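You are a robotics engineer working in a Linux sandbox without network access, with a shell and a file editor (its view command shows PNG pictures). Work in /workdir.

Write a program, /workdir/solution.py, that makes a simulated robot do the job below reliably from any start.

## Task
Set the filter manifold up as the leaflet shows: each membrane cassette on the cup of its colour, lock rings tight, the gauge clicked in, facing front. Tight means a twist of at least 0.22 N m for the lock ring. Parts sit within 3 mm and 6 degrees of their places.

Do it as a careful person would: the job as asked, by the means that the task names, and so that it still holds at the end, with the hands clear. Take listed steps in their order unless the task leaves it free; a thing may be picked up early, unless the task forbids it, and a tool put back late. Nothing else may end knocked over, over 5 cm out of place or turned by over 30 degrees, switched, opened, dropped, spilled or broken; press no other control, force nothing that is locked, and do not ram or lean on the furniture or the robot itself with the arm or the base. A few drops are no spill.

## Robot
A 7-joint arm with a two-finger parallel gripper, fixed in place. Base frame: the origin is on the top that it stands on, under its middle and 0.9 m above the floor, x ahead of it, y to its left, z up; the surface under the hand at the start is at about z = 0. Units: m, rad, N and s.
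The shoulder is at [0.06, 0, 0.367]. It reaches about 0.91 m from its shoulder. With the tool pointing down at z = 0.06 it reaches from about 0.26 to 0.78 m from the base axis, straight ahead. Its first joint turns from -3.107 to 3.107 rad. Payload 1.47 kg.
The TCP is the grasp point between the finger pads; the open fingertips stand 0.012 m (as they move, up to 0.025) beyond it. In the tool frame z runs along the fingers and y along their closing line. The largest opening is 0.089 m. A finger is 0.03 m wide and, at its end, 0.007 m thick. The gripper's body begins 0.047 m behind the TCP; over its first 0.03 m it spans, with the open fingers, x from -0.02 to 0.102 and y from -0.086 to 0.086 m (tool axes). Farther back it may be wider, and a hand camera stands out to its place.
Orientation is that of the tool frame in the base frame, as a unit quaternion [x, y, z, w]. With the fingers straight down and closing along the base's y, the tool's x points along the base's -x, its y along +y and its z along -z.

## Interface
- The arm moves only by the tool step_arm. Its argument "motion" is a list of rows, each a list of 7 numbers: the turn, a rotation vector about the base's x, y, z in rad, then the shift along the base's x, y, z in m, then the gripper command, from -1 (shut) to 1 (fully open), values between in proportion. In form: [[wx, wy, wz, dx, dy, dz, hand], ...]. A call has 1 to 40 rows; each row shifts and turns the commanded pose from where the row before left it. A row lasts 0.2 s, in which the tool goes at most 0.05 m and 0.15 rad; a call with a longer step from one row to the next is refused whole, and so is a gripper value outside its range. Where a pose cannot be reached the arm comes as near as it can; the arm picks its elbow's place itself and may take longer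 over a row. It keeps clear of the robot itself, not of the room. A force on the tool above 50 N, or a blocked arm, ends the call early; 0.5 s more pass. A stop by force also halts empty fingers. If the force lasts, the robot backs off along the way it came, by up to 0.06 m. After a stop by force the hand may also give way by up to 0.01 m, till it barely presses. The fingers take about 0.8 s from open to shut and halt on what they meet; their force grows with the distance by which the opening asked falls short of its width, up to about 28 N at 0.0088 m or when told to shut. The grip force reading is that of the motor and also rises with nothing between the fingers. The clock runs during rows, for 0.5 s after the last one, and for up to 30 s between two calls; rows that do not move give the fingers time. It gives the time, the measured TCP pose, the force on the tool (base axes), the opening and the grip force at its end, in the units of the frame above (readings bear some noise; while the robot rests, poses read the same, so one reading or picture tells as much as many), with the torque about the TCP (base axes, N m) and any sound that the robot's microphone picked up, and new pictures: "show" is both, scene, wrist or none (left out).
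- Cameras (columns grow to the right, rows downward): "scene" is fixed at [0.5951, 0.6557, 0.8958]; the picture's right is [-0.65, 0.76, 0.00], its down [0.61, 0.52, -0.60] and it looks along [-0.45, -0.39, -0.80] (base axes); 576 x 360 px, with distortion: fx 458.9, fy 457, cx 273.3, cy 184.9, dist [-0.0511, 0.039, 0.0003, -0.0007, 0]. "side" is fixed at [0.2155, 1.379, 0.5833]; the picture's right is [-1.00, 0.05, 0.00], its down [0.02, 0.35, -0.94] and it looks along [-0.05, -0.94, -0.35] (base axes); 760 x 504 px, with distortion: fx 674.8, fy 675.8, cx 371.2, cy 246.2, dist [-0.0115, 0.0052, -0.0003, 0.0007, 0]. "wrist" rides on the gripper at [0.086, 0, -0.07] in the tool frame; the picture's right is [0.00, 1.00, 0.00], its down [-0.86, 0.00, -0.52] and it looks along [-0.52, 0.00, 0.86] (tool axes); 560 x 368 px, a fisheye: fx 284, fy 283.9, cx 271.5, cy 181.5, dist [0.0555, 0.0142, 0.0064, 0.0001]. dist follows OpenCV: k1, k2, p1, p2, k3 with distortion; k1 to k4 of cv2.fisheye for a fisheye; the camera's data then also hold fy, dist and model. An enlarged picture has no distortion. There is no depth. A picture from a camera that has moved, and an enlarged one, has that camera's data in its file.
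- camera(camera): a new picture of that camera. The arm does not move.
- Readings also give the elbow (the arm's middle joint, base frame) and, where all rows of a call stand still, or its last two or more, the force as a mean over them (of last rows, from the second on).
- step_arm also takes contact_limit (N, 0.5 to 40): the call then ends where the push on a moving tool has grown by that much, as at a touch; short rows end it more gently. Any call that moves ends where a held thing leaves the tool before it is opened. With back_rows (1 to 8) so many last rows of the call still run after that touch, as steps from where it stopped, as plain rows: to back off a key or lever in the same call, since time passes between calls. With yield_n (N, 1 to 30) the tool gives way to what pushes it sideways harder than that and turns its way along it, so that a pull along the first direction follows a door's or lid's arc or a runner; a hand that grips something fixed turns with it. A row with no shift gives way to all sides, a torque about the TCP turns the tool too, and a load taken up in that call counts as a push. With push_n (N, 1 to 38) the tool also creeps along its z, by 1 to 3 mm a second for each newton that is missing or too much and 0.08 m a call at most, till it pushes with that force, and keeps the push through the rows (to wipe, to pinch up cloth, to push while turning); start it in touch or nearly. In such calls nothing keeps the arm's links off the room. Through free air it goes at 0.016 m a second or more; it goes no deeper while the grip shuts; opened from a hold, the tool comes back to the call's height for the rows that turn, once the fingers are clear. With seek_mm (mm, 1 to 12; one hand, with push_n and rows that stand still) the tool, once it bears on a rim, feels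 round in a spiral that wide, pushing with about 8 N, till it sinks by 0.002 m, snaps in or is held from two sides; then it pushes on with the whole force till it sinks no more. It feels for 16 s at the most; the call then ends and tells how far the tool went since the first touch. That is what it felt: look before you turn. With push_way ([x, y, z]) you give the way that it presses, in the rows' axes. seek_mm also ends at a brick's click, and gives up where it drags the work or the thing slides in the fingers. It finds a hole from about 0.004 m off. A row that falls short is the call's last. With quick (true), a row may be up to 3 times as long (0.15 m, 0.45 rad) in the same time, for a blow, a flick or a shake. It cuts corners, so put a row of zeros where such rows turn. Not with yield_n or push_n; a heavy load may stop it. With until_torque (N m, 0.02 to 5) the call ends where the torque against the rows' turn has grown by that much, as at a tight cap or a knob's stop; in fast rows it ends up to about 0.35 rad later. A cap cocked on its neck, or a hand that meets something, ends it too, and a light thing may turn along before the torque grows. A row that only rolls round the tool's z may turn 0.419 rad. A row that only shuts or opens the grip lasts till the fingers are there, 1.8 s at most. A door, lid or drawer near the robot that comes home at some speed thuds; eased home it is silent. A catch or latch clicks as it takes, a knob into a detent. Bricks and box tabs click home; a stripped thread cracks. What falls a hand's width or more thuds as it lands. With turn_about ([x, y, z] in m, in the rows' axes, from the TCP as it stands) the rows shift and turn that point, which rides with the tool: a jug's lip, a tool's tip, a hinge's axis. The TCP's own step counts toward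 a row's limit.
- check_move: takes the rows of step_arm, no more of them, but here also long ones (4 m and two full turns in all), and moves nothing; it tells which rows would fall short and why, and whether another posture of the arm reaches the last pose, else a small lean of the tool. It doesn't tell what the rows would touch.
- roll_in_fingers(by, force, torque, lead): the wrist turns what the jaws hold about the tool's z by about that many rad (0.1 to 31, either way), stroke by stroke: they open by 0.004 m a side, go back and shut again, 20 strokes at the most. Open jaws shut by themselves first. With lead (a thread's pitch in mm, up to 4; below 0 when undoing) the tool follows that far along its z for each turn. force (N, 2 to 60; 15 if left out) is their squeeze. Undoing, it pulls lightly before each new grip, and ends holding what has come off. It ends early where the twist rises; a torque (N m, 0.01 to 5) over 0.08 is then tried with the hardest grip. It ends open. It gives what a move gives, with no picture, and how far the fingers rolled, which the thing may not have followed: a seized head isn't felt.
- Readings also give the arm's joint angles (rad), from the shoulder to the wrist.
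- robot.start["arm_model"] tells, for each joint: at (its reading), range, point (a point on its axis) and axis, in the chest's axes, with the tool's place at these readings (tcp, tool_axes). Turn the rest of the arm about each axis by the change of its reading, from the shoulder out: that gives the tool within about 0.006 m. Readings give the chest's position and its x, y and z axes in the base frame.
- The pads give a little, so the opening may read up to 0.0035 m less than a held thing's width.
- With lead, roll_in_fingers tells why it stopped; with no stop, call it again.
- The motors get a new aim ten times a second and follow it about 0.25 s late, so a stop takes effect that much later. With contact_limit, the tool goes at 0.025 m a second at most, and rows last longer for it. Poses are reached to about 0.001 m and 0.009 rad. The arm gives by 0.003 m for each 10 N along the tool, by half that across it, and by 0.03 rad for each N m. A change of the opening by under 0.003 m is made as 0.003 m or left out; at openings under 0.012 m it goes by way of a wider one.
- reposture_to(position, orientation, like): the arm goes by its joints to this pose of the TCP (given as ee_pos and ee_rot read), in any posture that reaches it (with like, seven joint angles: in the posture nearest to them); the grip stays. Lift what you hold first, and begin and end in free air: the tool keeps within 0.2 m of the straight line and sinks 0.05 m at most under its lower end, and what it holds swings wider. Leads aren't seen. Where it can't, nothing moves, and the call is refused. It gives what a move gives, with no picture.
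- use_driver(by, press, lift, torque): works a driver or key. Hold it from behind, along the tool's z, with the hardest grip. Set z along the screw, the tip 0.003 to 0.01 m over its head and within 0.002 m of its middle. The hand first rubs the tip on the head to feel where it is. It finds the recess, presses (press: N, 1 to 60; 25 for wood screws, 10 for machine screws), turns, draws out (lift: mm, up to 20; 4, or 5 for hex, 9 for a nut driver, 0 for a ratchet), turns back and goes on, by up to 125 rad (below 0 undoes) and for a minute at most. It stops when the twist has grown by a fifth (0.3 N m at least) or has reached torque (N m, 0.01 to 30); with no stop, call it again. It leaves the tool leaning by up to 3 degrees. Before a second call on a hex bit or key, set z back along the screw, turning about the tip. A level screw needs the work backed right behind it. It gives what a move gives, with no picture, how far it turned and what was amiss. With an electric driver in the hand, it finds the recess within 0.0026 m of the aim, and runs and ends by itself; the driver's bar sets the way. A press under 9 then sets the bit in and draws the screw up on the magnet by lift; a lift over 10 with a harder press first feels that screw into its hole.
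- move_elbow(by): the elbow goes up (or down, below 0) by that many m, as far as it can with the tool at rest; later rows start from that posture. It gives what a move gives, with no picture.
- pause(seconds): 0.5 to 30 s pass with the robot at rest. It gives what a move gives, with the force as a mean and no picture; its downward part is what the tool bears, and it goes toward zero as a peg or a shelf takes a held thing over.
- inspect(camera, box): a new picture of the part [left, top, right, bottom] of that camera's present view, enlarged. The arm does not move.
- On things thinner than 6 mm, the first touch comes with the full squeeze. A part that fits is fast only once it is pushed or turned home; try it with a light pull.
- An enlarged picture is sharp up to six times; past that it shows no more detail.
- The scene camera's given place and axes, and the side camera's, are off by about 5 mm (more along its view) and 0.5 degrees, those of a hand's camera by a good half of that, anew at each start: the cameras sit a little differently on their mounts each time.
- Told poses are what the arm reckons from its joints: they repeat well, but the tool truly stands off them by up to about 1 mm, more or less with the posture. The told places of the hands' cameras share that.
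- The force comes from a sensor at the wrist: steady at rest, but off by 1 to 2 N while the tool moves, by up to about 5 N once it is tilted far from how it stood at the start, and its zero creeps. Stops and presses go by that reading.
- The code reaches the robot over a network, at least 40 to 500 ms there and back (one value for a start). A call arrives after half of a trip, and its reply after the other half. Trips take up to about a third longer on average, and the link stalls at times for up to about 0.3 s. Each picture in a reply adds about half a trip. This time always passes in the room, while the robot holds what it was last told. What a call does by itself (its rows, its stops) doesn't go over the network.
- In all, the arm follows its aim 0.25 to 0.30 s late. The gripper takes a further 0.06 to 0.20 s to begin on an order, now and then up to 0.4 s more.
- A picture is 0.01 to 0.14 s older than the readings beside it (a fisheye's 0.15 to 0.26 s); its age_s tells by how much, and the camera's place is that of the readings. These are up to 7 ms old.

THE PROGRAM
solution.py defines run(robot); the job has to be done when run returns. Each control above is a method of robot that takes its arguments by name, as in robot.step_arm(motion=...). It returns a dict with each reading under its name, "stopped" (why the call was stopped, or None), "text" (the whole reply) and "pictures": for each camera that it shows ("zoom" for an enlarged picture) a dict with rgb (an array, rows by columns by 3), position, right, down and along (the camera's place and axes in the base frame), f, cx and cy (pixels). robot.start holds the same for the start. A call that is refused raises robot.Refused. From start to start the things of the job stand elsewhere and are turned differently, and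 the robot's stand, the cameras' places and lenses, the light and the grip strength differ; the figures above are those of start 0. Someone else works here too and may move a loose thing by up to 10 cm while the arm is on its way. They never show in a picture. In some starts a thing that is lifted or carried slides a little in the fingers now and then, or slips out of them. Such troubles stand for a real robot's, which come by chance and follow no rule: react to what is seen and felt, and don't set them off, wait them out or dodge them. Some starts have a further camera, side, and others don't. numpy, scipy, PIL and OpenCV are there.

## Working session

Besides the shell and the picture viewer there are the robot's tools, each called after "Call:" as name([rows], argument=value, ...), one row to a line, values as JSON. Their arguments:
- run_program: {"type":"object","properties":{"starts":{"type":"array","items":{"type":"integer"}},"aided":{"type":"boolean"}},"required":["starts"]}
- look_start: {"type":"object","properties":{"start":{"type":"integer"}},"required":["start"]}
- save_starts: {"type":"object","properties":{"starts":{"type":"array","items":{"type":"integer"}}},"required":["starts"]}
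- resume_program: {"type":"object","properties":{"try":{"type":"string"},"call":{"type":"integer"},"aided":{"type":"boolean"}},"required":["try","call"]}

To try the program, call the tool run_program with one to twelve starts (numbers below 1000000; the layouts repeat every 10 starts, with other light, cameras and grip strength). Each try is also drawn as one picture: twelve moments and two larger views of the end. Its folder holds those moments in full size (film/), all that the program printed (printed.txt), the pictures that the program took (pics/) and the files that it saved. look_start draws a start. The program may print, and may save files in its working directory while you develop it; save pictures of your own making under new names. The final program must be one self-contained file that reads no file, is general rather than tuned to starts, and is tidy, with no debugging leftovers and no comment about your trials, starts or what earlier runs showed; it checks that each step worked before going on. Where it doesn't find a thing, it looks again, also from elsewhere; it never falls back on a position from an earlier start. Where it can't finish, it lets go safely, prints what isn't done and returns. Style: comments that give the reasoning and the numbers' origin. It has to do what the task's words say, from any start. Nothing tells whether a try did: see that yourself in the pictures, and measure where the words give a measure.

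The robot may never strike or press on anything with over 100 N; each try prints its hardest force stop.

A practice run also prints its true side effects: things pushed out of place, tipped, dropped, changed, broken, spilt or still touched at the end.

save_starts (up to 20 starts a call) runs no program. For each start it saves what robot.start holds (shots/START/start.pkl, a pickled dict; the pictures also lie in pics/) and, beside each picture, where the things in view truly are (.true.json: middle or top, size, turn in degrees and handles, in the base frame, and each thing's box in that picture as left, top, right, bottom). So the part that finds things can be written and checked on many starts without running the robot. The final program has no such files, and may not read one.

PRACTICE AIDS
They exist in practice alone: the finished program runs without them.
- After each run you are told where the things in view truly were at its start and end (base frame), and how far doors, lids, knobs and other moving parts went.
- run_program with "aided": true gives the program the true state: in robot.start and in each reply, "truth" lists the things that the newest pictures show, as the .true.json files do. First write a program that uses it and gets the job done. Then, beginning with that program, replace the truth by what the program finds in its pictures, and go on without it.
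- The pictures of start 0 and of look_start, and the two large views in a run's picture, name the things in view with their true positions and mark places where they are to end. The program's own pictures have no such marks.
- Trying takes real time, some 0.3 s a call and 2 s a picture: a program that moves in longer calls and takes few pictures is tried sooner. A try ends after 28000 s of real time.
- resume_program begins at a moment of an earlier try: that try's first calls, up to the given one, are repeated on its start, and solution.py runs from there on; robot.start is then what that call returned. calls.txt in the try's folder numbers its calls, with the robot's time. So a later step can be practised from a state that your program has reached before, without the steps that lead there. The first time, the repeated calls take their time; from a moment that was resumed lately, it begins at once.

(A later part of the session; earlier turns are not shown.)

Call:
run_program(starts=[170,171,172,173,174,175,176,177,178,179], aided=true)

```text
start 170: the program ran to its end; ended at 1242 s after 766 calls; force stops 0; side effects: none; picture: runs/051_start170/film.png
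truly, at the start (base frame, m): filter manifold middle [0.26, 0.082, 0.038], turned -92.0 degrees; filter support middle [0.133, -0.146, 0.023], turned -107.0 degrees; blue membrane cassette middle [0.113, 0.269, 0.006], turned -69.0 degrees; filter funnel middle [0.233, 0.321, 0.038], turned -81.0 degrees; filter support middle [0.115, -0.203, 0.023], turned -107.0 degrees; yellow membrane cassette middle [0.088, 0.449, 0.006], turned -60.0 degrees; filter funnel middle [0.295, 0.318, 0.038], turned -108.0 degrees; filter support middle [0.098, -0.26, 0.023], turned -107.0 degrees; red membrane cassette middle [0.163, 0.292, 0.006], turned -80.0 degrees; filter funnel middle [0.164, 0.486, 0.038], turned -94.0 degrees; lock ring middle [0.227, -0.141, 0.016], turned -69.0 degrees; lock ring middle [0.326, -0.179, 0.016], turned -124.0 degrees; lock ring middle [0.233, -0.27, 0.016], turned -58.0 degrees; vacuum gauge middle [0.08, -0.318, 0.04], turned -107.0 degrees; filter manifold leaflet middle [0.506, 0.166, 0.133], turned -108.0 degrees
truly, at the end (base frame, m): filter manifold middle [0.259, 0.082, 0.038], turned -92.0 degrees; filter support middle [0.256, -0.018, 0.066], turned -49.0 degrees; blue membrane cassette middle [0.261, 0.162, 0.084], turned -171.0 degrees; filter funnel middle [0.256, -0.017, 0.121], turned -159.0 degrees; yellow membrane cassette middle [0.259, 0.072, 0.084], turned -122.0 degrees; filter funnel middle [0.259, 0.071, 0.121], turned -152.0 degrees; filter support middle [0.261, 0.162, 0.066], turned -3.0 degrees; red membrane cassette middle [0.256, -0.018, 0.084], turned -159.0 degrees; filter funnel middle [0.261, 0.162, 0.121], turned -139.0 degrees; lock ring middle [0.256, -0.018, 0.084], turned -92.0 degrees; lock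 ring middle [0.262, 0.162, 0.084], turned -119.0 degrees; lock ring middle [0.259, 0.072, 0.084], turned 73.0 degrees; vacuum gauge middle [0.255, -0.07, 0.074], turned -91.0 degrees; stem holder middle [0.107, -0.232, 0.01], turned -107.0 degrees; filter manifold leaflet middle [0.506, 0.166, 0.133], turned -108.0 degrees
cassette (red): the fingers did not close on the part
The manifold is set up.

start 171: the program ran to its end; ended at 1362 s after 744 calls; force stops 0; side effects: none; picture: runs/051_start171/film.png
truly, at the start (base frame, m): filter manifold middle [0.291, 0.098, 0.038], turned -115.0 degrees; filter support middle [0.081, -0.153, 0.023], turned -60.0 degrees; blue membrane cassette middle [0.125, 0.249, 0.006], turned -86.0 degrees; filter funnel middle [0.317, 0.324, 0.038], turned -77.0 degrees; filter support middle [0.112, -0.205, 0.023], turned -60.0 degrees; yellow membrane cassette middle [0.164, 0.363, 0.006], turned -94.0 degrees; filter funnel middle [0.243, 0.39, 0.038], turned -67.0 degrees; filter support middle [0.142, -0.256, 0.023], turned -60.0 degrees; red membrane cassette middle [0.079, 0.284, 0.006], turned -56.0 degrees; filter funnel middle [0.36, 0.493, 0.038], turned -115.0 degrees; lock ring middle [0.266, -0.159, 0.016], turned -102.0 degrees; lock ring middle [0.348, -0.21, 0.016], turned -67.0 degrees; lock ring middle [0.261, -0.322, 0.016], turned -107.0 degrees; vacuum gauge middle [0.172, -0.308, 0.04], turned -60.0 degrees; filter manifold leaflet middle [0.565, 0.055, 0.133], turned -102.0 degrees
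truly, at the end (base frame, m): filter manifold middle [0.291, 0.098, 0.038], turned -115.0 degrees; filter support middle [0.249, 0.007, 0.066], turned -9.0 degrees; blue membrane cassette middle [0.324, 0.171, 0.084], turned -120.0 degrees; filter funnel middle [0.249, 0.007, 0.121], turned -131.0 degrees; filter support middle [0.287, 0.088, 0.066], turned 33.0 degrees; yellow membrane cassette middle [0.287, 0.088, 0.084], turned 168.0 degrees; filter funnel middle [0.286, 0.089, 0.121], turned -108.0 degrees; filter support middle [0.324, 0.171, 0.066], turned 77.0 degrees; red membrane cassette middle [0.249, 0.007, 0.084], turned -133.0 degrees; filter funnel middle [0.324, 0.171, 0.121], turned -111.0 degrees; lock ring middle [0.249, 0.007, 0.084], turned -160.0 degrees; lock ring middle [0.287, 0.089, 0.084], turned -50.0 degrees; lock ring middle [0.324, 0.171, 0.084], turned -78.0 degrees; vacuum gauge middle [0.227, -0.04, 0.074], turned -114.0 degrees; stem holder middle [0.127, -0.231, 0.01], turned -60.0 degrees; filter manifold leaflet middle [0.565, 0.055, 0.133], turned -102.0 degrees
cassette (yellow): the fingers did not close on the part
The manifold is set up.

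start 172: the program ran to its end; ended at 1444 s after 748 calls; force stops 0; side effects: none; picture: runs/051_start172/film.png
truly, at the start (base frame, m): filter manifold middle [0.472, -0.157, 0.038], turned -24.0 degrees; filter support middle [0.566, -0.394, 0.023], turned -26.0 degrees; blue membrane cassette middle [0.318, 0.112, 0.006], turned -36.0 degrees; filter funnel middle [0.355, 0.039, 0.038], turned -72.0 degrees; filter support middle [0.62, -0.42, 0.023], turned -26.0 degrees; yellow membrane cassette middle [0.201, 0.027, 0.006], turned -34.0 degrees; filter funnel middle [0.302, 0.186, 0.038], turned -53.0 degrees; filter support middle [0.673, -0.447, 0.023], turned -26.0 degrees; red membrane cassette middle [0.2, -0.067, 0.006], turned -8.0 degrees; filter funnel middle [0.195, 0.191, 0.038], turned -49.0 degrees; lock ring middle [0.728, -0.179, 0.016], turned -57.0 degrees; lock ring middle [0.691, -0.264, 0.016], turned -57.0 degrees; lock ring middle [0.837, -0.268, 0.016], turned -56.0 degrees; vacuum gauge middle [0.727, -0.473, 0.04], turned -26.0 degrees; lock nut middle [0.092, 0.346, 0.011], turned -45.0 degrees; filter manifold leaflet middle [0.63, 0.102, 0.133], turned -38.0 degrees
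truly, at the end (base frame, m): filter manifold middle [0.472, -0.157, 0.038], turned -24.0 degrees; filter support middle [0.564, -0.197, 0.066], turned -34.0 degrees; blue membrane cassette middle [0.399, -0.124, 0.084], turned -148.0 degrees; filter funnel middle [0.482, -0.161, 0.121], turned -96.0 degrees; filter support middle [0.482, -0.16, 0.066], turned -34.0 degrees; yellow membrane cassette middle [0.482, -0.161, 0.084], turned 23.0 degrees; filter funnel middle [0.399, -0.124, 0.121], turned -120.0 degrees; filter support middle [0.399, -0.124, 0.066], turned 144.0 degrees; red membrane cassette middle [0.564, -0.197, 0.084], turned -105.0 degrees; filter funnel middle [0.564, -0.197, 0.121], turned -132.0 degrees; lock ring middle [0.482, -0.161, 0.084], turned -101.0 degrees; lock ring middle [0.564, -0.197, 0.084], turned -69.0 degrees; lock ring middle [0.399, -0.124, 0.084], turned -160.0 degrees; vacuum gauge middle [0.611, -0.218, 0.075], turned -24.0 degrees; stem holder middle [0.646, -0.433, 0.01], turned -26.0 degrees; filter manifold leaflet middle [0.63, 0.102, 0.133], turned -38.0 degrees
cassette (blue): the fingers did not close on the part
gauge (port): the part is not fast
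The manifold is set up.

start 173: the program ran to its end; ended at 1055 s after 685 calls; force stops 0; side effects: none; picture: runs/051_start173/film.png
truly, at the start (base frame, m): filter manifold middle [0.309, 0.091, 0.038], turned -85.0 degrees; filter support middle [0.175, -0.184, 0.023], turned -106.0 degrees; blue membrane cassette middle [0.148, 0.362, 0.006], turned -110.0 degrees; filter funnel middle [0.273, 0.3, 0.038], turned -94.0 degrees; filter support middle [0.158, -0.241, 0.023], turned -106.0 degrees; yellow membrane cassette middle [0.051, 0.405, 0.006], turned -100.0 degrees; filter funnel middle [0.373, 0.315, 0.038], turned -105.0 degrees; filter support middle [0.141, -0.299, 0.023], turned -106.0 degrees; red membrane cassette middle [0.171, 0.256, 0.006], turned -65.0 degrees; filter funnel middle [0.267, 0.452, 0.038], turned -69.0 degrees; lock ring middle [0.333, -0.139, 0.016], turned -94.0 degrees; lock ring middle [0.294, -0.222, 0.016], turned -102.0 degrees; lock ring middle [0.267, -0.332, 0.016], turned -61.0 degrees; vacuum gauge middle [0.124, -0.356, 0.04], turned -106.0 degrees; filter manifold leaflet middle [0.541, 0.046, 0.133], turned -76.0 degrees
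truly, at the end (base frame, m): filter manifold middle [0.308, 0.091, 0.038], turned -85.0 degrees; filter support middle [0.316, -0.009, 0.066], turned -103.0 degrees; blue membrane cassette middle [0.302, 0.171, 0.084], turned -117.0 degrees; filter funnel middle [0.316, -0.009, 0.121], turned -118.0 degrees; filter support middle [0.309, 0.08, 0.066], turned -20.0 degrees; yellow membrane cassette middle [0.309, 0.08, 0.084], turned -158.0 degrees; filter funnel middle [0.309, 0.08, 0.121], turned -112.0 degrees; filter support middle [0.302, 0.171, 0.066], turned 24.0 degrees; red membrane cassette middle [0.316, -0.009, 0.084], turned -83.0 degrees; filter funnel middle [0.302, 0.171, 0.121], turned -156.0 degrees; lock ring middle [0.316, -0.009, 0.084], turned -145.0 degrees; lock ring middle [0.309, 0.081, 0.084], turned -88.0 degrees; lock ring middle [0.301, 0.171, 0.084], turned -32.0 degrees; vacuum gauge middle [0.32, -0.061, 0.074], turned -86.0 degrees; filter manifold leaflet middle [0.541, 0.046, 0.133], turned -76.0 degrees; stem holder middle [0.149, -0.27, 0.01], turned -106.0 degrees
The manifold is set up.

start 174: the program ran to its end; ended at 1198 s after 683 calls; force stops 0; side effects: none; picture: runs/051_start174/film.png
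truly, at the start (base frame, m): filter manifold middle [0.286, 0.244, 0.038], turned -88.0 degrees; filter support middle [0.189, 0.069, 0.023], turned -94.0 degrees; blue membrane cassette middle [0.279, 0.538, 0.006], turned -94.0 degrees; filter funnel middle [0.131, 0.42, 0.038], turned -98.0 degrees; filter support middle [0.184, 0.009, 0.023], turned -94.0 degrees; yellow membrane cassette middle [0.081, 0.58, 0.006], turned -91.0 degrees; filter funnel middle [0.298, 0.456, 0.038], turned -70.0 degrees; filter support middle [0.18, -0.051, 0.023], turned -94.0 degrees; red membrane cassette middle [0.119, 0.489, 0.006], turned -97.0 degrees; filter funnel middle [0.388, 0.608, 0.038], turned -115.0 degrees; lock ring middle [0.3, 0.018, 0.016], turned -91.0 degrees; lock ring middle [0.305, -0.051, 0.016], turned -92.0 degrees; lock ring middle [0.39, -0.093, 0.016], turned -78.0 degrees; vacuum gauge middle [0.176, -0.111, 0.04], turned -94.0 degrees
truly, at the end (base frame, m): filter manifold middle [0.286, 0.244, 0.038], turned -88.0 degrees; filter support middle [0.284, 0.324, 0.066], turned 27.0 degrees; blue membrane cassette middle [0.283, 0.324, 0.084], turned -141.0 degrees; filter funnel middle [0.29, 0.144, 0.121], turned 175.0 degrees; filter support middle [0.29, 0.144, 0.066], turned -63.0 degrees; yellow membrane cassette middle [0.286, 0.234, 0.084], turned 162.0 degrees; filter funnel middle [0.286, 0.234, 0.121], turned -97.0 degrees; filter support middle [0.286, 0.234, 0.066], turned -168.0 degrees; red membrane cassette middle [0.289, 0.143, 0.084], turned 180.0 degrees; filter funnel middle [0.283, 0.324, 0.121], turned -49.0 degrees; lock ring middle [0.289, 0.144, 0.084], turned -111.0 degrees; lock ring middle [0.286, 0.234, 0.084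], turned -111.0 degrees; lock ring middle [0.283, 0.324, 0.084], turned 9.0 degrees; vacuum gauge middle [0.291, 0.092, 0.074], turned -88.0 degrees; filter manifold leaflet middle [0.502, 0.203, 0.133], turned -99.0 degrees; stem holder middle [0.182, -0.021, 0.01], turned -94.0 degrees
The manifold is set up.

start 175: the program ran to its end; ended at 1248 s after 746 calls; force stops 0; side effects: none; picture: runs/051_start175/film.png
truly, at the start (base frame, m): filter manifold middle [0.313, 0.261, 0.038], turned -87.0 degrees; filter support middle [0.2, 0.154, 0.023], turned -93.0 degrees; blue membrane cassette middle [0.078, 0.515, 0.006], turned -56.0 degrees; filter funnel middle [0.267, 0.519, 0.038], turned -119.0 degrees; filter support middle [0.198, 0.094, 0.023], turned -93.0 degrees; yellow membrane cassette middle [0.122, 0.612, 0.006], turned -114.0 degrees; filter funnel middle [0.236, 0.589, 0.038], turned -51.0 degrees; filter support middle [0.195, 0.034, 0.023], turned -93.0 degrees; red membrane cassette middle [0.14, 0.44, 0.006], turned -88.0 degrees; filter funnel middle [0.297, 0.674, 0.038], turned -66.0 degrees; lock ring middle [0.359, 0.027, 0.016], turned -84.0 degrees; lock ring middle [0.312, -0.052, 0.016], turned -109.0 degrees; lock ring middle [0.184, -0.177, 0.016], turned -94.0 degrees; vacuum gauge middle [0.192, -0.026, 0.04], turned -93.0 degrees; filter manifold leaflet middle [0.551, 0.237, 0.133], turned -93.0 degrees; stem holder middle [0.196, 0.064, 0.01], turned -93.0 degrees
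truly, at the end (base frame, m): filter manifold middle [0.313, 0.26, 0.038], turned -87.0 degrees; filter support middle [0.308, 0.34, 0.066], turned -121.0 degrees; blue membrane cassette middle [0.308, 0.34, 0.084], turned -68.0 degrees; filter funnel middle [0.317, 0.161, 0.121], turned -148.0 degrees; filter support middle [0.314, 0.251, 0.066], turned -106.0 degrees; yellow membrane cassette middle [0.314, 0.25, 0.084], turned -105.0 degrees; filter funnel middle [0.314, 0.25, 0.121], turned -153.0 degrees; filter support middle [0.318, 0.161, 0.066], turned -122.0 degrees; red membrane cassette middle [0.317, 0.16, 0.084], turned -141.0 degrees; filter funnel middle [0.308, 0.34, 0.121], turned -178.0 degrees; lock ring middle [0.309, 0.34, 0.084], turned -56.0 degrees; lock ring middle [0.313, 0.25, 0.084], turned -142.0 degrees; lock ring middle [0.318, 0.16, 0.084], turned -37.0 degrees; vacuum gauge middle [0.321, 0.108, 0.074], turned -87.0 degrees; filter manifold leaflet middle [0.551, 0.237, 0.133], turned -93.0 degrees; stem holder middle [0.196, 0.064, 0.01], turned -93.0 degrees
cassette (blue): the fingers did not close on the part
gauge (port): the part is not fast
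The manifold is set up.

start 176: the program ran to its end; ended at 1462 s after 739 calls; force stops 0; side effects: none; picture: runs/051_start176/film.png
truly, at the start (base frame, m): filter manifold middle [0.232, 0.087, 0.038], turned -97.0 degrees; filter support middle [0.108, -0.162, 0.023], turned -114.0 degrees; blue membrane cassette middle [0.196, 0.378, 0.006], turned -78.0 degrees; filter funnel middle [0.243, 0.307, 0.038], turned -98.0 degrees; filter support middle [0.084, -0.217, 0.023], turned -114.0 degrees; yellow membrane cassette middle [0.256, 0.434, 0.006], turned -104.0 degrees; filter funnel middle [0.361, 0.415, 0.038], turned -92.0 degrees; filter support middle [0.06, -0.272, 0.023], turned -114.0 degrees; red membrane cassette middle [0.097, 0.258, 0.006], turned -119.0 degrees; filter funnel middle [0.226, 0.501, 0.038], turned -79.0 degrees; lock ring middle [0.376, -0.169, 0.016], turned -65.0 degrees; lock ring middle [0.214, -0.18, 0.016], turned -74.0 degrees; lock ring middle [0.223, -0.315, 0.016], turned -99.0 degrees; vacuum gauge middle [0.036, -0.327, 0.04], turned -114.0 degrees; ball pot middle [0.207, 0.632, 0.018], turned -82.0 degrees
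truly, at the end (base frame, m): filter manifold middle [0.232, 0.087, 0.038], turned -97.0 degrees; blue membrane cassette middle [0.243, 0.166, 0.084], turned -94.0 degrees; filter funnel middle [0.219, -0.012, 0.121], turned 106.0 degrees; filter support middle [0.231, 0.077, 0.066], turned -1.0 degrees; yellow membrane cassette middle [0.231, 0.077, 0.084], turned -180.0 degrees; filter funnel middle [0.231, 0.077, 0.121], turned -142.0 degrees; filter support middle [0.243, 0.167, 0.066], turned 74.0 degrees; red membrane cassette middle [0.219, -0.012, 0.084], turned 58.0 degrees; filter funnel middle [0.243, 0.166, 0.121], turned -131.0 degrees; lock ring middle [0.242, 0.167, 0.084], turned -32.0 degrees; lock ring middle [0.219, -0.012, 0.084], turned -74.0 degrees; lock ring middle [0.231, 0.077, 0.084], turned -140.0 degrees; vacuum gauge middle [0.213, -0.064, 0.074], turned -97.0 degrees; filter manifold leaflet middle [0.482, 0.124, 0.133], turned -76.0 degrees; stem holder middle [0.072, -0.244, 0.01], turned -113.0 degrees
The manifold is set up.

start 177: the program ran to its end; ended at 1100 s after 686 calls; force stops 1, the hardest at 50 N; side effects: none; picture: runs/051_start177/film.png
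truly, at the start (base frame, m): filter manifold middle [0.312, -0.05, 0.038], turned -87.0 degrees; filter support middle [0.123, -0.185, 0.023], turned -88.0 degrees; blue membrane cassette middle [0.121, 0.26, 0.006], turned -122.0 degrees; filter funnel middle [0.292, 0.157, 0.038], turned -104.0 degrees; filter support middle [0.126, -0.245, 0.023], turned -88.0 degrees; yellow membrane cassette middle [0.115, 0.352, 0.006], turned -114.0 degrees; filter funnel middle [0.241, 0.289, 0.038], turned -73.0 degrees; filter support middle [0.128, -0.305, 0.023], turned -88.0 degrees; red membrane cassette middle [0.207, 0.152, 0.006], turned -63.0 degrees; filter funnel middle [0.349, 0.302, 0.038], turned -54.0 degrees; lock ring middle [0.207, -0.198, 0.016], turned -88.0 degrees; lock ring middle [0.315, -0.332, 0.016], turned -122.0 degrees; lock ring middle [0.372, -0.451, 0.016], turned -84.0 degrees; vacuum gauge middle [0.131, -0.365, 0.04], turned -88.0 degrees; filter manifold leaflet middle [0.481, -0.061, 0.133], turned -90.0 degrees; stem holder middle [0.127, -0.275, 0.01], turned -88.0 degrees
truly, at the end (base frame, m): filter manifold middle [0.312, -0.05, 0.038], turned -87.0 degrees; filter support middle [0.317, -0.15, 0.066], turned -68.0 degrees; blue membrane cassette middle [0.308, 0.03, 0.084], turned 161.0 degrees; filter funnel middle [0.317, -0.149, 0.121], turned 138.0 degrees; filter support middle [0.312, -0.059, 0.066], turned -23.0 degrees; yellow membrane cassette middle [0.312, -0.059, 0.084], turned -135.0 degrees; filter funnel middle [0.312, -0.06, 0.121], turned 157.0 degrees; filter support middle [0.309, 0.03, 0.066], turned 50.0 degrees; red membrane cassette middle [0.317, -0.15, 0.084], turned -134.0 degrees; filter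 funnel middle [0.308, 0.03, 0.121], turned -126.0 degrees; lock ring middle [0.317, -0.15, 0.084], turned -43.0 degrees; lock ring middle [0.312, -0.06, 0.084], turned -171.0 degrees; lock ring middle [0.308, 0.03, 0.084], turned -27.0 degrees; vacuum gauge middle [0.319, -0.202, 0.074], turned -87.0 degrees; filter manifold leaflet middle [0.481, -0.061, 0.133], turned -90.0 degrees; stem holder middle [0.127, -0.275, 0.01], turned -88.0 degrees
The manifold is set up.

start 178: the program ran to its end; ended at 1378 s after 756 calls; force stops 0; side effects: none; picture: runs/051_start178/film.png
truly, at the start (base frame, m): filter manifold middle [0.224, -0.21, 0.038], turned -109.0 degrees; filter support middle [0.148, -0.435, 0.023], turned -75.0 degrees; blue membrane cassette middle [0.173, 0.053, 0.006], turned -54.0 degrees; filter funnel middle [0.369, 0.007, 0.038], turned -103.0 degrees; filter support middle [0.164, -0.493, 0.023], turned -75.0 degrees; yellow membrane cassette middle [0.31, 0.105, 0.006], turned -52.0 degrees; filter funnel middle [0.236, 0.089, 0.038], turned -91.0 degrees; filter support middle [0.18, -0.55, 0.023], turned -75.0 degrees; red membrane cassette middle [0.292, 0.028, 0.006], turned -90.0 degrees; filter funnel middle [0.384, 0.166, 0.038], turned -105.0 degrees; lock ring middle [0.383, -0.433, 0.016], turned -79.0 degrees; lock ring middle [0.298, -0.509, 0.016], turned -113.0 degrees; lock ring middle [0.369, -0.654, 0.016], turned -101.0 degrees; vacuum gauge middle [0.196, -0.608, 0.04], turned -75.0 degrees; filter manifold leaflet middle [0.569, -0.326, 0.133], turned -102.0 degrees; stem holder middle [0.172, -0.522, 0.01], turned -75.0 degrees
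truly, at the end (base frame, m): filter manifold middle [0.224, -0.209, 0.038], turned -109.0 degrees; filter support middle [0.192, -0.304, 0.066], turned -43.0 degrees; blue membrane cassette middle [0.25, -0.133, 0.084], turned -109.0 degrees; filter funnel middle [0.221, -0.218, 0.121], turned 173.0 degrees; filter support middle [0.22, -0.219, 0.066], turned -2.0 degrees; yellow membrane cassette middle [0.22, -0.219, 0.084], turned -78.0 degrees; filter funnel middle [0.192, -0.305, 0.121], turned 146.0 degrees; filter support middle [0.25, -0.134, 0.066], turned -28.0 degrees; red membrane cassette middle [0.192, -0.304, 0.084], turned 140.0 degrees; filter funnel middle [0.25, -0.133, 0.121], turned 179.0 degrees; lock ring middle [0.192, -0.304, 0.084], turned -103.0 degrees; lock ring middle [0.221, -0.219, 0.084], turned -44.0 degrees; lock ring middle [0.25, -0.134, 0.084], turned 163.0 degrees; vacuum gauge middle [0.175, -0.353, 0.074], turned -109.0 degrees; stem holder middle [0.172, -0.522, 0.01], turned -75.0 degrees
cassette (yellow): the fingers did not close on the part
The manifold is set up.

start 179: the program ran to its end; ended at 1288 s after 718 calls; force stops 0; side effects: none; picture: runs/051_start179/film.png
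truly, at the start (base frame, m): filter manifold middle [0.216, 0.286, 0.038], turned -109.0 degrees; filter support middle [0.169, 0.018, 0.023], turned -87.0 degrees; blue membrane cassette middle [0.238, 0.593, 0.006], turned -102.0 degrees; filter funnel middle [0.388, 0.511, 0.038], turned -109.0 degrees; filter support middle [0.172, -0.042, 0.023], turned -87.0 degrees; yellow membrane cassette middle [0.089, 0.51, 0.006], turned -58.0 degrees; filter funnel middle [0.355, 0.608, 0.038], turned -115.0 degrees; filter support middle [0.176, -0.102, 0.023], turned -87.0 degrees; red membrane cassette middle [0.198, 0.533, 0.006], turned -104.0 degrees; filter funnel middle [0.303, 0.543, 0.038], turned -57.0 degrees; lock ring middle [0.344, 0.027, 0.016], turned -81.0 degrees; lock ring middle [0.422, 0.012, 0.016], turned -109.0 degrees; lock ring middle [0.274, -0.168, 0.016], turned -121.0 degrees; vacuum gauge middle [0.179, -0.162, 0.04], turned -87.0 degrees
truly, at the end (base frame, m): filter manifold middle [0.216, 0.286, 0.038], turned -109.0 degrees; filter support middle [0.183, 0.191, 0.066], turned -46.0 degrees; blue membrane cassette middle [0.243, 0.362, 0.084], turned -131.0 degrees; filter funnel middle [0.213, 0.277, 0.121], turned -54.0 degrees; filter support middle [0.213, 0.277, 0.066], turned -137.0 degrees; yellow membrane cassette middle [0.213, 0.277, 0.084], turned -103.0 degrees; filter funnel middle [0.243, 0.362, 0.121], turned 163.0 degrees; filter support middle [0.243, 0.362, 0.066], turned -91.0 degrees; red membrane cassette middle [0.183, 0.191, 0.084], turned -131.0 degrees; filter funnel middle [0.183, 0.191, 0.121], turned -135.0 degrees; lock ring middle [0.213, 0.276, 0.084], turned -104.0 degrees; lock ring middle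 [0.243, 0.361, 0.084], turned -93.0 degrees; lock ring middle [0.183, 0.192, 0.084], turned -102.0 degrees; vacuum gauge middle [0.166, 0.143, 0.074], turned -109.0 degrees; stem holder middle [0.174, -0.073, 0.01], turned -87.0 degrees; filter manifold leaflet middle [0.586, 0.287, 0.133], turned -102.0 degrees
The manifold is set up.
```

```bash
cd /workdir; grep -n "stop:" runs/051_start177/log.txt | cut -c1-250; echo; grep -n "press\|snap\|look_on port\|not fast" runs/051_start172/log.txt | cut -c1-250 | tail -30; echo; grep -n "press\|snap\|look_on port\|not fast" runs/051_start175/log.txt | cut -c1-250 | tail -30; cat /tmp/xpress.py
```

```text
68:[145 246s]    step_arm stop: stopped in row 10: the force on the tool changed by as much  heard None F [0.0, -0.7, -0.3] z 0.1102
228:[418 614s]    step_arm stop: stopped in row 32: the force on the tool changed by as much  heard None F [-0.4, -1.8, 0.6] z 0.1153
246:[474 723s]    step_arm stop: stopped in row 3: the torque grew by the amount asked; the c heard None F [-0.9, 0.6, 2.9] z 0.1147
278:[555 882s]    step_arm stop: stopped in row 8: the torque grew by the amount asked; the c heard None F [1.5, 1.0, 0.2] z 0.1151
296:[589 930s]    step_arm stop: stopped in row 32: the force on the tool changed by as much  heard None F [0.0, 0.5, 0.4] z 0.1153
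312:[631 1030s]    step_arm stop: stopped in row 26: the torque grew by the amount asked; the  heard None F [-0.4, 0.4, 1.2] z 0.1143
328:[662 1069s]    step_arm stop: stopped in row 8: the force on the tool changed by as much a heard None F [0.0, -0.1, 0.8] z 0.0898
337:[679 1090s]    step_arm stop: stopped in row 6: the force on the tool passed its limit at  heard snap F [0.2, 0.2, -0.1] z 0.1293

370:[714 1390s] look_on port gauge sits True gauge yellow mid [ 611.  -218.1   74.5] tilt 0.2 gauge err [-1.  -0.1 -0.5] truetilt 0 local [ 0.1  0.4 43.1] (1s)
375:[723 1405s] press False sunk -0.1 F [-0.2, 0.4, 17.1] (0s)
377:[728 1413s] look_on port gauge sits True gauge yellow mid [ 610.8 -217.8   74.3] tilt 0.3 gauge err [-0.2  0.2 -0.7] truetilt 0 local [-0.1  0.1 42.9] (1s)
378:[728 1413s] PRINT gauge (port): the part is not fast
382:[732 1416s] look_on port gauge sits True gauge yellow mid [ 611.  -217.9   74.2] tilt 0.2 gauge err [-0.   0.1 -0.8] truetilt 0 local [ 0.2 -0.3 42.7] (0s)
388:[741 1432s] press False sunk 0.1 F [0.6, -0.1, 17.3] (0s)
390:[746 1440s] look_on port gauge sits True gauge yellow mid [ 610.6 -217.7   74.1] tilt 0.3 gauge err [-0.4  0.3 -0.9] truetilt 0 local [ 0.4  0.2 42.6] (1s)

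371:[705 1189s]    step_arm stop: stopped in row 3: the force on the tool changed by as much a heard snap F [-1.5, 1.3, -2.2] z 0.12
374:[712 1199s] look_on port gauge sits True gauge yellow mid [320.6 108.5  74.1] tilt 0.1 gauge err [-0.4  0.5  0.1] truetilt 0 local [ 0.4  0.3 42.8] (1s)
380:[721 1212s] press False sunk -0.5 F [-0.6, 0.8, 1.5] (0s)
382:[726 1219s] look_on port gauge sits True gauge yellow mid [320.8 108.1  74.1] tilt 0.1 gauge err [-0.2  0.1  0.1] truetilt 0 local [ 0.6  0.2 42.9] (1s)
383:[726 1219s] PRINT gauge (port): the part is not fast
387:[730 1223s] look_on port gauge sits True gauge yellow mid [320.6 107.7  74.8] tilt 0.2 gauge err [-0.4 -0.3  0.8] truetilt 0 local [ 0.8  0.4 43.5] (0s)
395:[739 1237s] press False sunk -0.4 F [-0.5, 0.9, 0.9] (0s)
397:[744 1244s] look_on port gauge sits True gauge yellow mid [320.7 108.1  73.8] tilt 0.1 gauge err [-0.3  0.1 -0.2] truetilt 0 local [ 0.5  0.2 42.5] (1s)
def experiment(robot):
    _G['cpu'] = 1500
    press = Job.press
    def press2(s, tool, force):
        Job.press = press; return False
    Job.press = press2
    _run(robot)
```

```bash
cd /workdir; cat src/k_job.py
```

```text
# ---------------------------------------------------------------------------------------------
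# Picking, putting and tightening.
# ---------------------------------------------------------------------------------------------
TOUCH = 7.0  # N; the force reading wanders by 2 N while the tool moves
TIGHT = 0.36  # N m; well over the 0.22 asked for, as readings scatter, and under the 0.5 that the pads pass on
PATIENCE = 10  # troubles in a row


@dataclass(eq=False)
class Held:
    part: Part
    hold: Hold
    grasp: np.ndarray
    bumped: bool = False


class Job:
    def __init__(self, robot):
        self.bench = Bench()
        self.arm = Arm(robot)
        self.eye = Eye(self.arm, self.bench)
        self.scout = Scout(self.arm, self.eye, self.bench)
        self.planner = Planner(self.arm, self.eye, self.bench)
        self.held = None
        self.way_out = []  # tool poses that lead from where the hand works back into free air

    def travel(self, joints, tool):
        """Go to the hover posture for a tool pose."""
        balls = hand_balls(self.arm.opening)
        if self.held:
            balls = np.r_[balls, as_balls(carry(np.linalg.inv(self.held.grasp), self.held.part.kind.corners))]
        arrived = self.arm.travel(joints, balls, self.bench.solids(), CLEAR_HEIGHT)
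        if not arrived:
            self.planner.refused.append(tool)
        return arrived

    def go_in(self, tools, step=4 * MM):
        """From the hover down to the last pose, feeling for contact; returns how far short it stopped."""
        self.way_out = [tools[-2], tools[0]]
        if self.arm.move(tools[-2], step=5 * MM, contact_limit=TOUCH):
            self.arm.move(tools[-1], step=step, contact_limit=TOUCH)
        if self.held and self.arm.state["stopped"]:
            self.held.bumped = True
        if "blocked" in str(self.arm.state["stopped"]):
            self.planner.refused.append(tools[-1])
        return self.arm.tool[2, 3] - tools[-1][2, 3]

    def go_out(self):
        while self.way_out:
            if self.arm.tool[2, 3] < self.way_out[0][2, 3] - MM:
                feeling = dict(contact_limit=20) if self.held and len(self.way_out) > 1 else {}
                if not self.arm.move(self.way_out[0], step=8 * MM, **feeling) and feeling:
                    self.ease()
                    self.let_go()
                    raise Failed("the part is caught")
            del self.way_out[0]

    def ease(self):
        """Take the load off the arm, which would spring by 3 mm for each 10 N when the fingers open."""
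        self.arm.move(shifted(self.arm.aim, (self.arm.tool - self.arm.aim)[2, 3] * UP))

    def squeeze(self, hold):
        self.arm.grip(hold.width * MM - SQUEEZE)
        if abs(self.arm.width - hold.width * MM) > 4 * MM:  # the pads give by up to 3.5 mm
            self.arm.grip(hold.width * MM + 2 * FINGER_GAP)
            raise Failed("the fingers did not close on the part")

    def let_go(self):
        hold, self.held, self.arm.holding = self.held.hold, None, None
        self.arm.grip(hold.width * MM + 2 * RELEASE_GAP)

    def measure_part(self, part):
        """Measure a loose part from the hover; returns the change of its pose, or None if it isn't there."""
        view = self.eye.close(part.middle, part.kind.size + 0.012)
        others = self.bench.shapes(part.middle, part.frame)
        frame, quality = locate([view], part.kind, part.frame, 9, others, np.radians([0, -8, 8]))
        if quality < 0.65 * part.kind.clarity:
            return None
        change, part.frame = frame @ np.linalg.inv(part.frame), frame
        return change

    def measure_grasp(self):
        kind, grasp = self.held.part.kind, self.held.grasp
        view = self.eye.close(carry(self.arm.tool @ np.linalg.inv(grasp), [kind.middle])[0], kind.size + 0.02)
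        frame, quality = locate_held(view, kind, view.tool @ np.linalg.inv(grasp), self.held.bumped)
        if quality > 0.5 * kind.clarity:
            self.held.grasp = np.linalg.inv(frame) @ view.tool

    def pick(self, part, goal):
        """Take a part in a grasp that also serves at the goal; False if there is no such grasp."""
        for _ in range(8):
            plan = self.planner.transfer(part, part_stop(part), goal)
            if not plan:
                return False
            hold, grasp, leg = plan
            self.arm.grip(hold.width * MM + 2 * FINGER_GAP)
            if not self.travel(leg.joints, leg.tools[-1]):
                continue
            change = self.measure_part(part)
            if change is None:
                self.planner.refused.append(leg.tools[-1])
                self.bench.loose.remove(part)
                raise Failed("the part is not seen where it was")
            tools = change @ leg.tools
            if np.abs(tools - leg.tools)[-1, :3, 3].max() > 3 * MM:
                continue
            if not self.arm.reaches(tools[2:]):
                self.planner.refused.append(leg.tools[-1])
                continue
            self.bench.loose.remove(part)
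            if self.go_in(tools) > 2 * MM:
                self.planner.refused.append(leg.tools[-1])
                raise Failed("the fingers met something on the way to the part")
            self.squeeze(hold)
            self.held, self.arm.holding = Held(part, hold, grasp), self.arm.width
            self.go_out()
            self.measure_grasp()
            return True
        raise Failed("the part could not be reached")

    def bring(self, stop):
        """Carry the held part over a stop; returns the way in and the part's pose there, or None if there is no way."""
        unseen = 0
        for _ in range(8):
            leg = self.planner.leg(self.held.part, self.held.hold, self.held.grasp, stop)
            if not leg:
                break
            if not self.travel(leg.joints, leg.tools[-1]):
                continue
            self.measure_grasp()
            frame = leg.frame
            if stop.seat:
                in_hand = (self.held.part.kind.shape, self.arm.tool @ np.linalg.inv(self.held.grasp))
                if not self.scout.measure_seat(stop.seat, in_hand):
                    self.planner.refused += list(frame @ SPINS[[-2, -1, 0, 1, 2]] @ self.held.grasp)
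                    unseen += 1
                    if unseen < 2:  # it may show better from another side
                        continue
                    raise Failed("the seat is not seen where it was")
                stop = seat_stop(self.held.part.kind, stop.seat)
                frame = pose(frame[:3, :3], stop.frames[0, :3, 3])
            tools = way_in(frame @ self.held.grasp, stop.rise)
            if np.abs((tools - leg.tools)[-1] * [1, 1, 1, 20]).max() > 0.07:  # 4 degrees or 3.5 mm: plan anew
                continue
            if self.arm.reaches(tools[2:]):
                return tools, frame
            self.planner.refused.append(leg.tools[-1])
        return None

    def park(self, stops):
        """Put the held part down at the first of some stops that takes it; False if none does."""
        for stop in stops:
            way = self.bring(stop)
            if way and self.go_in(way[0]) < 4 * MM:
                if stop.steady:
                    self.bench.add(Part(self.held.part.kind, way[1], self.held.part.shade))
                self.let_go()
            self.go_out()
            if not self.held:
                self.scout.search(way[1][:3, 3])
                return True
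        return False

    def set_down(self):
        """The last resort: lower the held part as it hangs till it touches, over bare bench if the arm gets there."""
        part = self.held.part
        hanging = SPINS @ part.kind.resting((self.arm.tool @ np.linalg.inv(self.held.grasp))[:3, :3])
        with suppress(Failed):
            any(self.bring(Stop(shifted(hanging, spot + 0.02 * UP))) for spot in self.planner.spots(part))
        here, self.arm.holding = self.arm.aim, None
        self.arm.move(shifted(here, -here[2, 3] * UP), step=4 * MM, contact_limit=TOUCH)
        self.ease()
        self.let_go()
        self.way_out = [here]
        self.go_out()

    def fetch(self, kind, seat):
        """Get a part for this seat into the hand, putting it down and taking it anew if no one grasp will do.

        The outermost go first, which makes room for those beside the stand.
        """
        goal = seat_stop(kind, seat)
        for _ in range(4):
            parts = [p for p in self.bench.loose if p.kind is kind and (kind is not CASSETTE or p.shade == seat.name)]
            if not parts:
                raise Failed("the part has not been found")
            parts.sort(key=lambda part: (part.frame[2, 3] < 0.04, -np.linalg.norm(part.middle - SHOULDER)))
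            if any(self.pick(part, goal) for part in parts):
                return
            ways = ((part, stop) for part in parts for stop in self.planner.parkings(part))
            stop = next((stop for part, stop in ways if self.pick(part, stop)), None)
            if not stop:
                self.bench.loose.remove(parts[-1])  # it may be no part at all, or lie otherwise than it seemed
                self.scout.search(parts[-1].middle)
            if not stop or not self.park([stop, *self.planner.parkings(self.held.part)]):
                break
        raise Failed("no grasp was found that brings the part to its seat")

    def insert(self, seat):
        """Lower the held part onto its seat and let go."""
        kind = self.held.part.kind
        for _ in range(3):
            way = self.bring(seat_stop(kind, seat))
            if not way:
                raise Failed("the part can't be brought to its seat as it is held")
            tools, self.arm.heard = way[0], ""
            tools[-1, 2, 3] -= 1.2 * MM  # to be sure of reaching the seat despite the errors in height
            if self.go_in(tools, 3 * MM) > 1.7 * MM and self.planner.untried(tools[-1]):
                # It may stand on a chamfer, which guides it under a firmer push.
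                self.arm.move(shifted(tools[-1], -2 * MM * UP), step=2 * MM, contact_limit=2 * TOUCH)
            if self.arm.tool[2, 3] - tools[-1, 2, 3] < 4.2 * MM:
                if kind is GAUGE:
                    seat.fast = self.press(tools[-1], 24)
                self.ease()
                self.let_go()
                return self.go_out()
            self.go_out()
        raise Failed("the part would not go onto its seat")

    def press(self, tool, force):
        """Push the gauge on till it is heard to click.  That takes up to 20 N, under which the arm gives by 6 mm."""
        if "snap" not in self.arm.heard:
            self.arm.move(shifted(tool, -force * 0.4 * MM * UP), step=1.5 * MM, contact_limit=force)
        return "snap" in self.arm.heard

    def reach_over(self, seat, tips, width, lengths):
        """Hover over a seat for an upright stroke (see Planner.stroke); returns its way in and its angle."""
        self.arm.grip(width * MM + 2 * FINGER_GAP)
        for _ in range(8):
            plan = self.planner.stroke(seat, tips, width, lengths)
            if not plan:
                break
            (start, angle, joints), before = plan, seat.frame
            sweep = start @ pose(turn(2, np.linspace(0, angle, 4)))
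            if self.travel(joints, start) and self.arm.reaches(sweep) and self.scout.measure_seat(seat):
                start = shifted(start, (seat.frame - before)[:3, 3])
                return [shifted(start, height * UP) for height in (HOVER, 0.02, 0)], angle
            self.planner.refused.append(start)
        raise Failed("the hand found no way down onto the seat")

    def press_home(self, seat):
        """Push on the gauge's top with shut fingers, for when it slid between the pads instead of clicking in."""
        tools, _ = self.reach_over(seat, GAUGE.seat + 2 * GAUGE.middle[2] / MM, 0, [0])
        self.arm.grip(0)
        self.arm.heard = ""
        self.go_in(tools)
        heard = self.press(tools[-1], 32)
        self.go_out()
        gauge = self.scout.look_on(seat, seat.stack.pop())
        # It stands 1.4 mm higher before it clicks, so a silent one counts only if it is seen to be down.
        seat.fast = GAUGE in seat.stack and (heard or (gauge.frame - seat.fitted(GAUGE))[2, 3] < 0.7 * MM)

    def tighten(self, seat):
        """Screw a lock ring down and nip it up.

        The pads take what will be its top 7 mm, which keeps the palm 2 mm above the funnel.
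        """
        hold = RING.holds[0]
        tools, angle = self.reach_over(seat, RING.seat + 24, hold.width, [12, 9, 6, 4, 2])
        if self.go_in(tools) > 2 * MM:
            raise Failed("the fingers met something on the way to the ring")
        try:
            twist = self.screw(tools[-1], angle)
        finally:
            self.arm.grip(hold.width * MM + 2 * RELEASE_GAP)
            self.way_out = [shifted(self.arm.aim, HOVER * UP)]
        self.go_out()
        ring = self.scout.look_on(seat, seat.stack.pop(), in_view=True)
        seat.fast = RING in seat.stack and twist > 0.27 and (ring.frame - seat.place_of(RING.seat))[2, 3] < 2 * MM

    def screw(self, start, angle):
        """Turn a ring clockwise in strokes; returns the greatest twist that it was felt to bear.

        The thread takes 19 rad at 0.03 N m; then the twist rises by 0.8 N m a rad.  So the ring is run down
        till the twist rises, and then turned in steps that add 0.06 N m each.  The reading chatters, so three
        of them are averaged.  If it no longer rises, the pads are slipping.
        """
        def turned():
            return (0.3 - rotation_vector(self.arm.aim[:3, :3] @ start[:3, :3].T)[2]) % (2 * np.pi) - 0.3

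        def turn_to(goal, **limits):  # by way of the middle, so that the way round is never in doubt
            return self.arm.move(*start @ pose(turn(2, [(turned() + goal) / 2, goal])), **limits)

        hold, twists, greatest = RING.holds[0], None, 0.0
        for _ in range(int(28 / angle) + 2):
            self.arm.rest()
            zero = self.arm.state["ft_torque"][2]
            self.squeeze(hold)
            while turned() < angle - 0.08:
                if twists is None:
                    twists = None if turn_to(angle, step_angle=0.11, until_torque=0.15) else [0.0, 0.0]
                    continue
                self.arm.move(start @ pose(turn(2, turned() + 0.08)))
                twists.append(self.arm.state["ft_torque"][2] - zero)
                greatest = max(greatest, np.mean(twists[-3:]))
                if greatest > TIGHT or len(twists) > 25:
                    return greatest
                if len(twists) > 8 and np.mean(twists[-5:]) < 0.1:  # it was only a rough spot
                    twists = None
            self.arm.grip(hold.width * MM + 2 * RELEASE_GAP)
            turn_to(0, step_angle=0.4)
        return greatest

    def fit(self, kind, seat):
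        """Do one step of the leaflet, or what is left of it."""
        if kind not in seat.stack:
            self.fetch(kind, seat)
            self.insert(seat)
            self.scout.look_on(seat, kind, in_view=kind is not GAUGE)
            if kind not in seat.stack:
                seat.fast = False
                raise Failed("the part does not sit right")
        if kind in (RING, GAUGE) and not seat.fast:
            (self.tighten if kind is RING else self.press_home)(seat)
            if not seat.fast:
                raise Failed("the part is not fast")

    def regain(self, place, kind, seat):
        """After a trouble at a place in some step: get clear, free the hand and find out how things stand."""
        self.go_out()
        lost = place
        if self.held and not self.park(self.planner.parkings(self.held.part)):
            self.set_down()
            lost = self.arm.tool[:3, 3]
        if self.bench.missing(kind) and kind not in seat.stack and np.linalg.norm((place - seat.middle)[:2]) < 0.06:
            self.scout.look_on(seat, kind)
        self.scout.audit(place)
        self.scout.search(lost)

    def work(self):
        """Take the leaflet's steps in their order, each time the first that isn't done."""
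        self.scout.survey()
        troubles, place = 0, None
        while self.bench.steps_left():
            kind, seat = self.bench.steps_left()[0]
            try:
                if place is not None:
                    self.regain(place, kind, seat)
                    place = None
                else:
                    self.fit(kind, seat)
                    troubles, self.planner.refused = 0, []
            except Failed as trouble:
                print(f"{kind.name} ({seat.name}): {trouble}")
                troubles += 1
                if place is None or isinstance(trouble, Slipped):
                    place = self.arm.tool[:3, 3]
                if isinstance(trouble, Slipped):
                    self.let_go()
                if troubles > PATIENCE:
                    raise Failed("too many troubles in a row") from trouble

    def leave(self):
        """Get the hand empty and clear."""
        with suppress(Failed):
            self.go_out()
        if self.held:
            self.set_down()
        raised = shifted(self.arm.aim, 0.05 * UP)
        if self.arm.reaches([raised]):
            self.arm.move(raised, contact_limit=2 * TOUCH)


def run(robot):
    job = Job(robot)
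    try:
        job.work()
    except (Failed, robot.Refused) as trouble:
        left = ", ".join(f"{kind.name} ({seat.name})" for kind, seat in job.bench.steps_left())
        print(f"Stopped: {trouble}.  Not done: {left or 'the whole job'}.")
    else:
        print("The manifold is set up.")
    job.leave()
```

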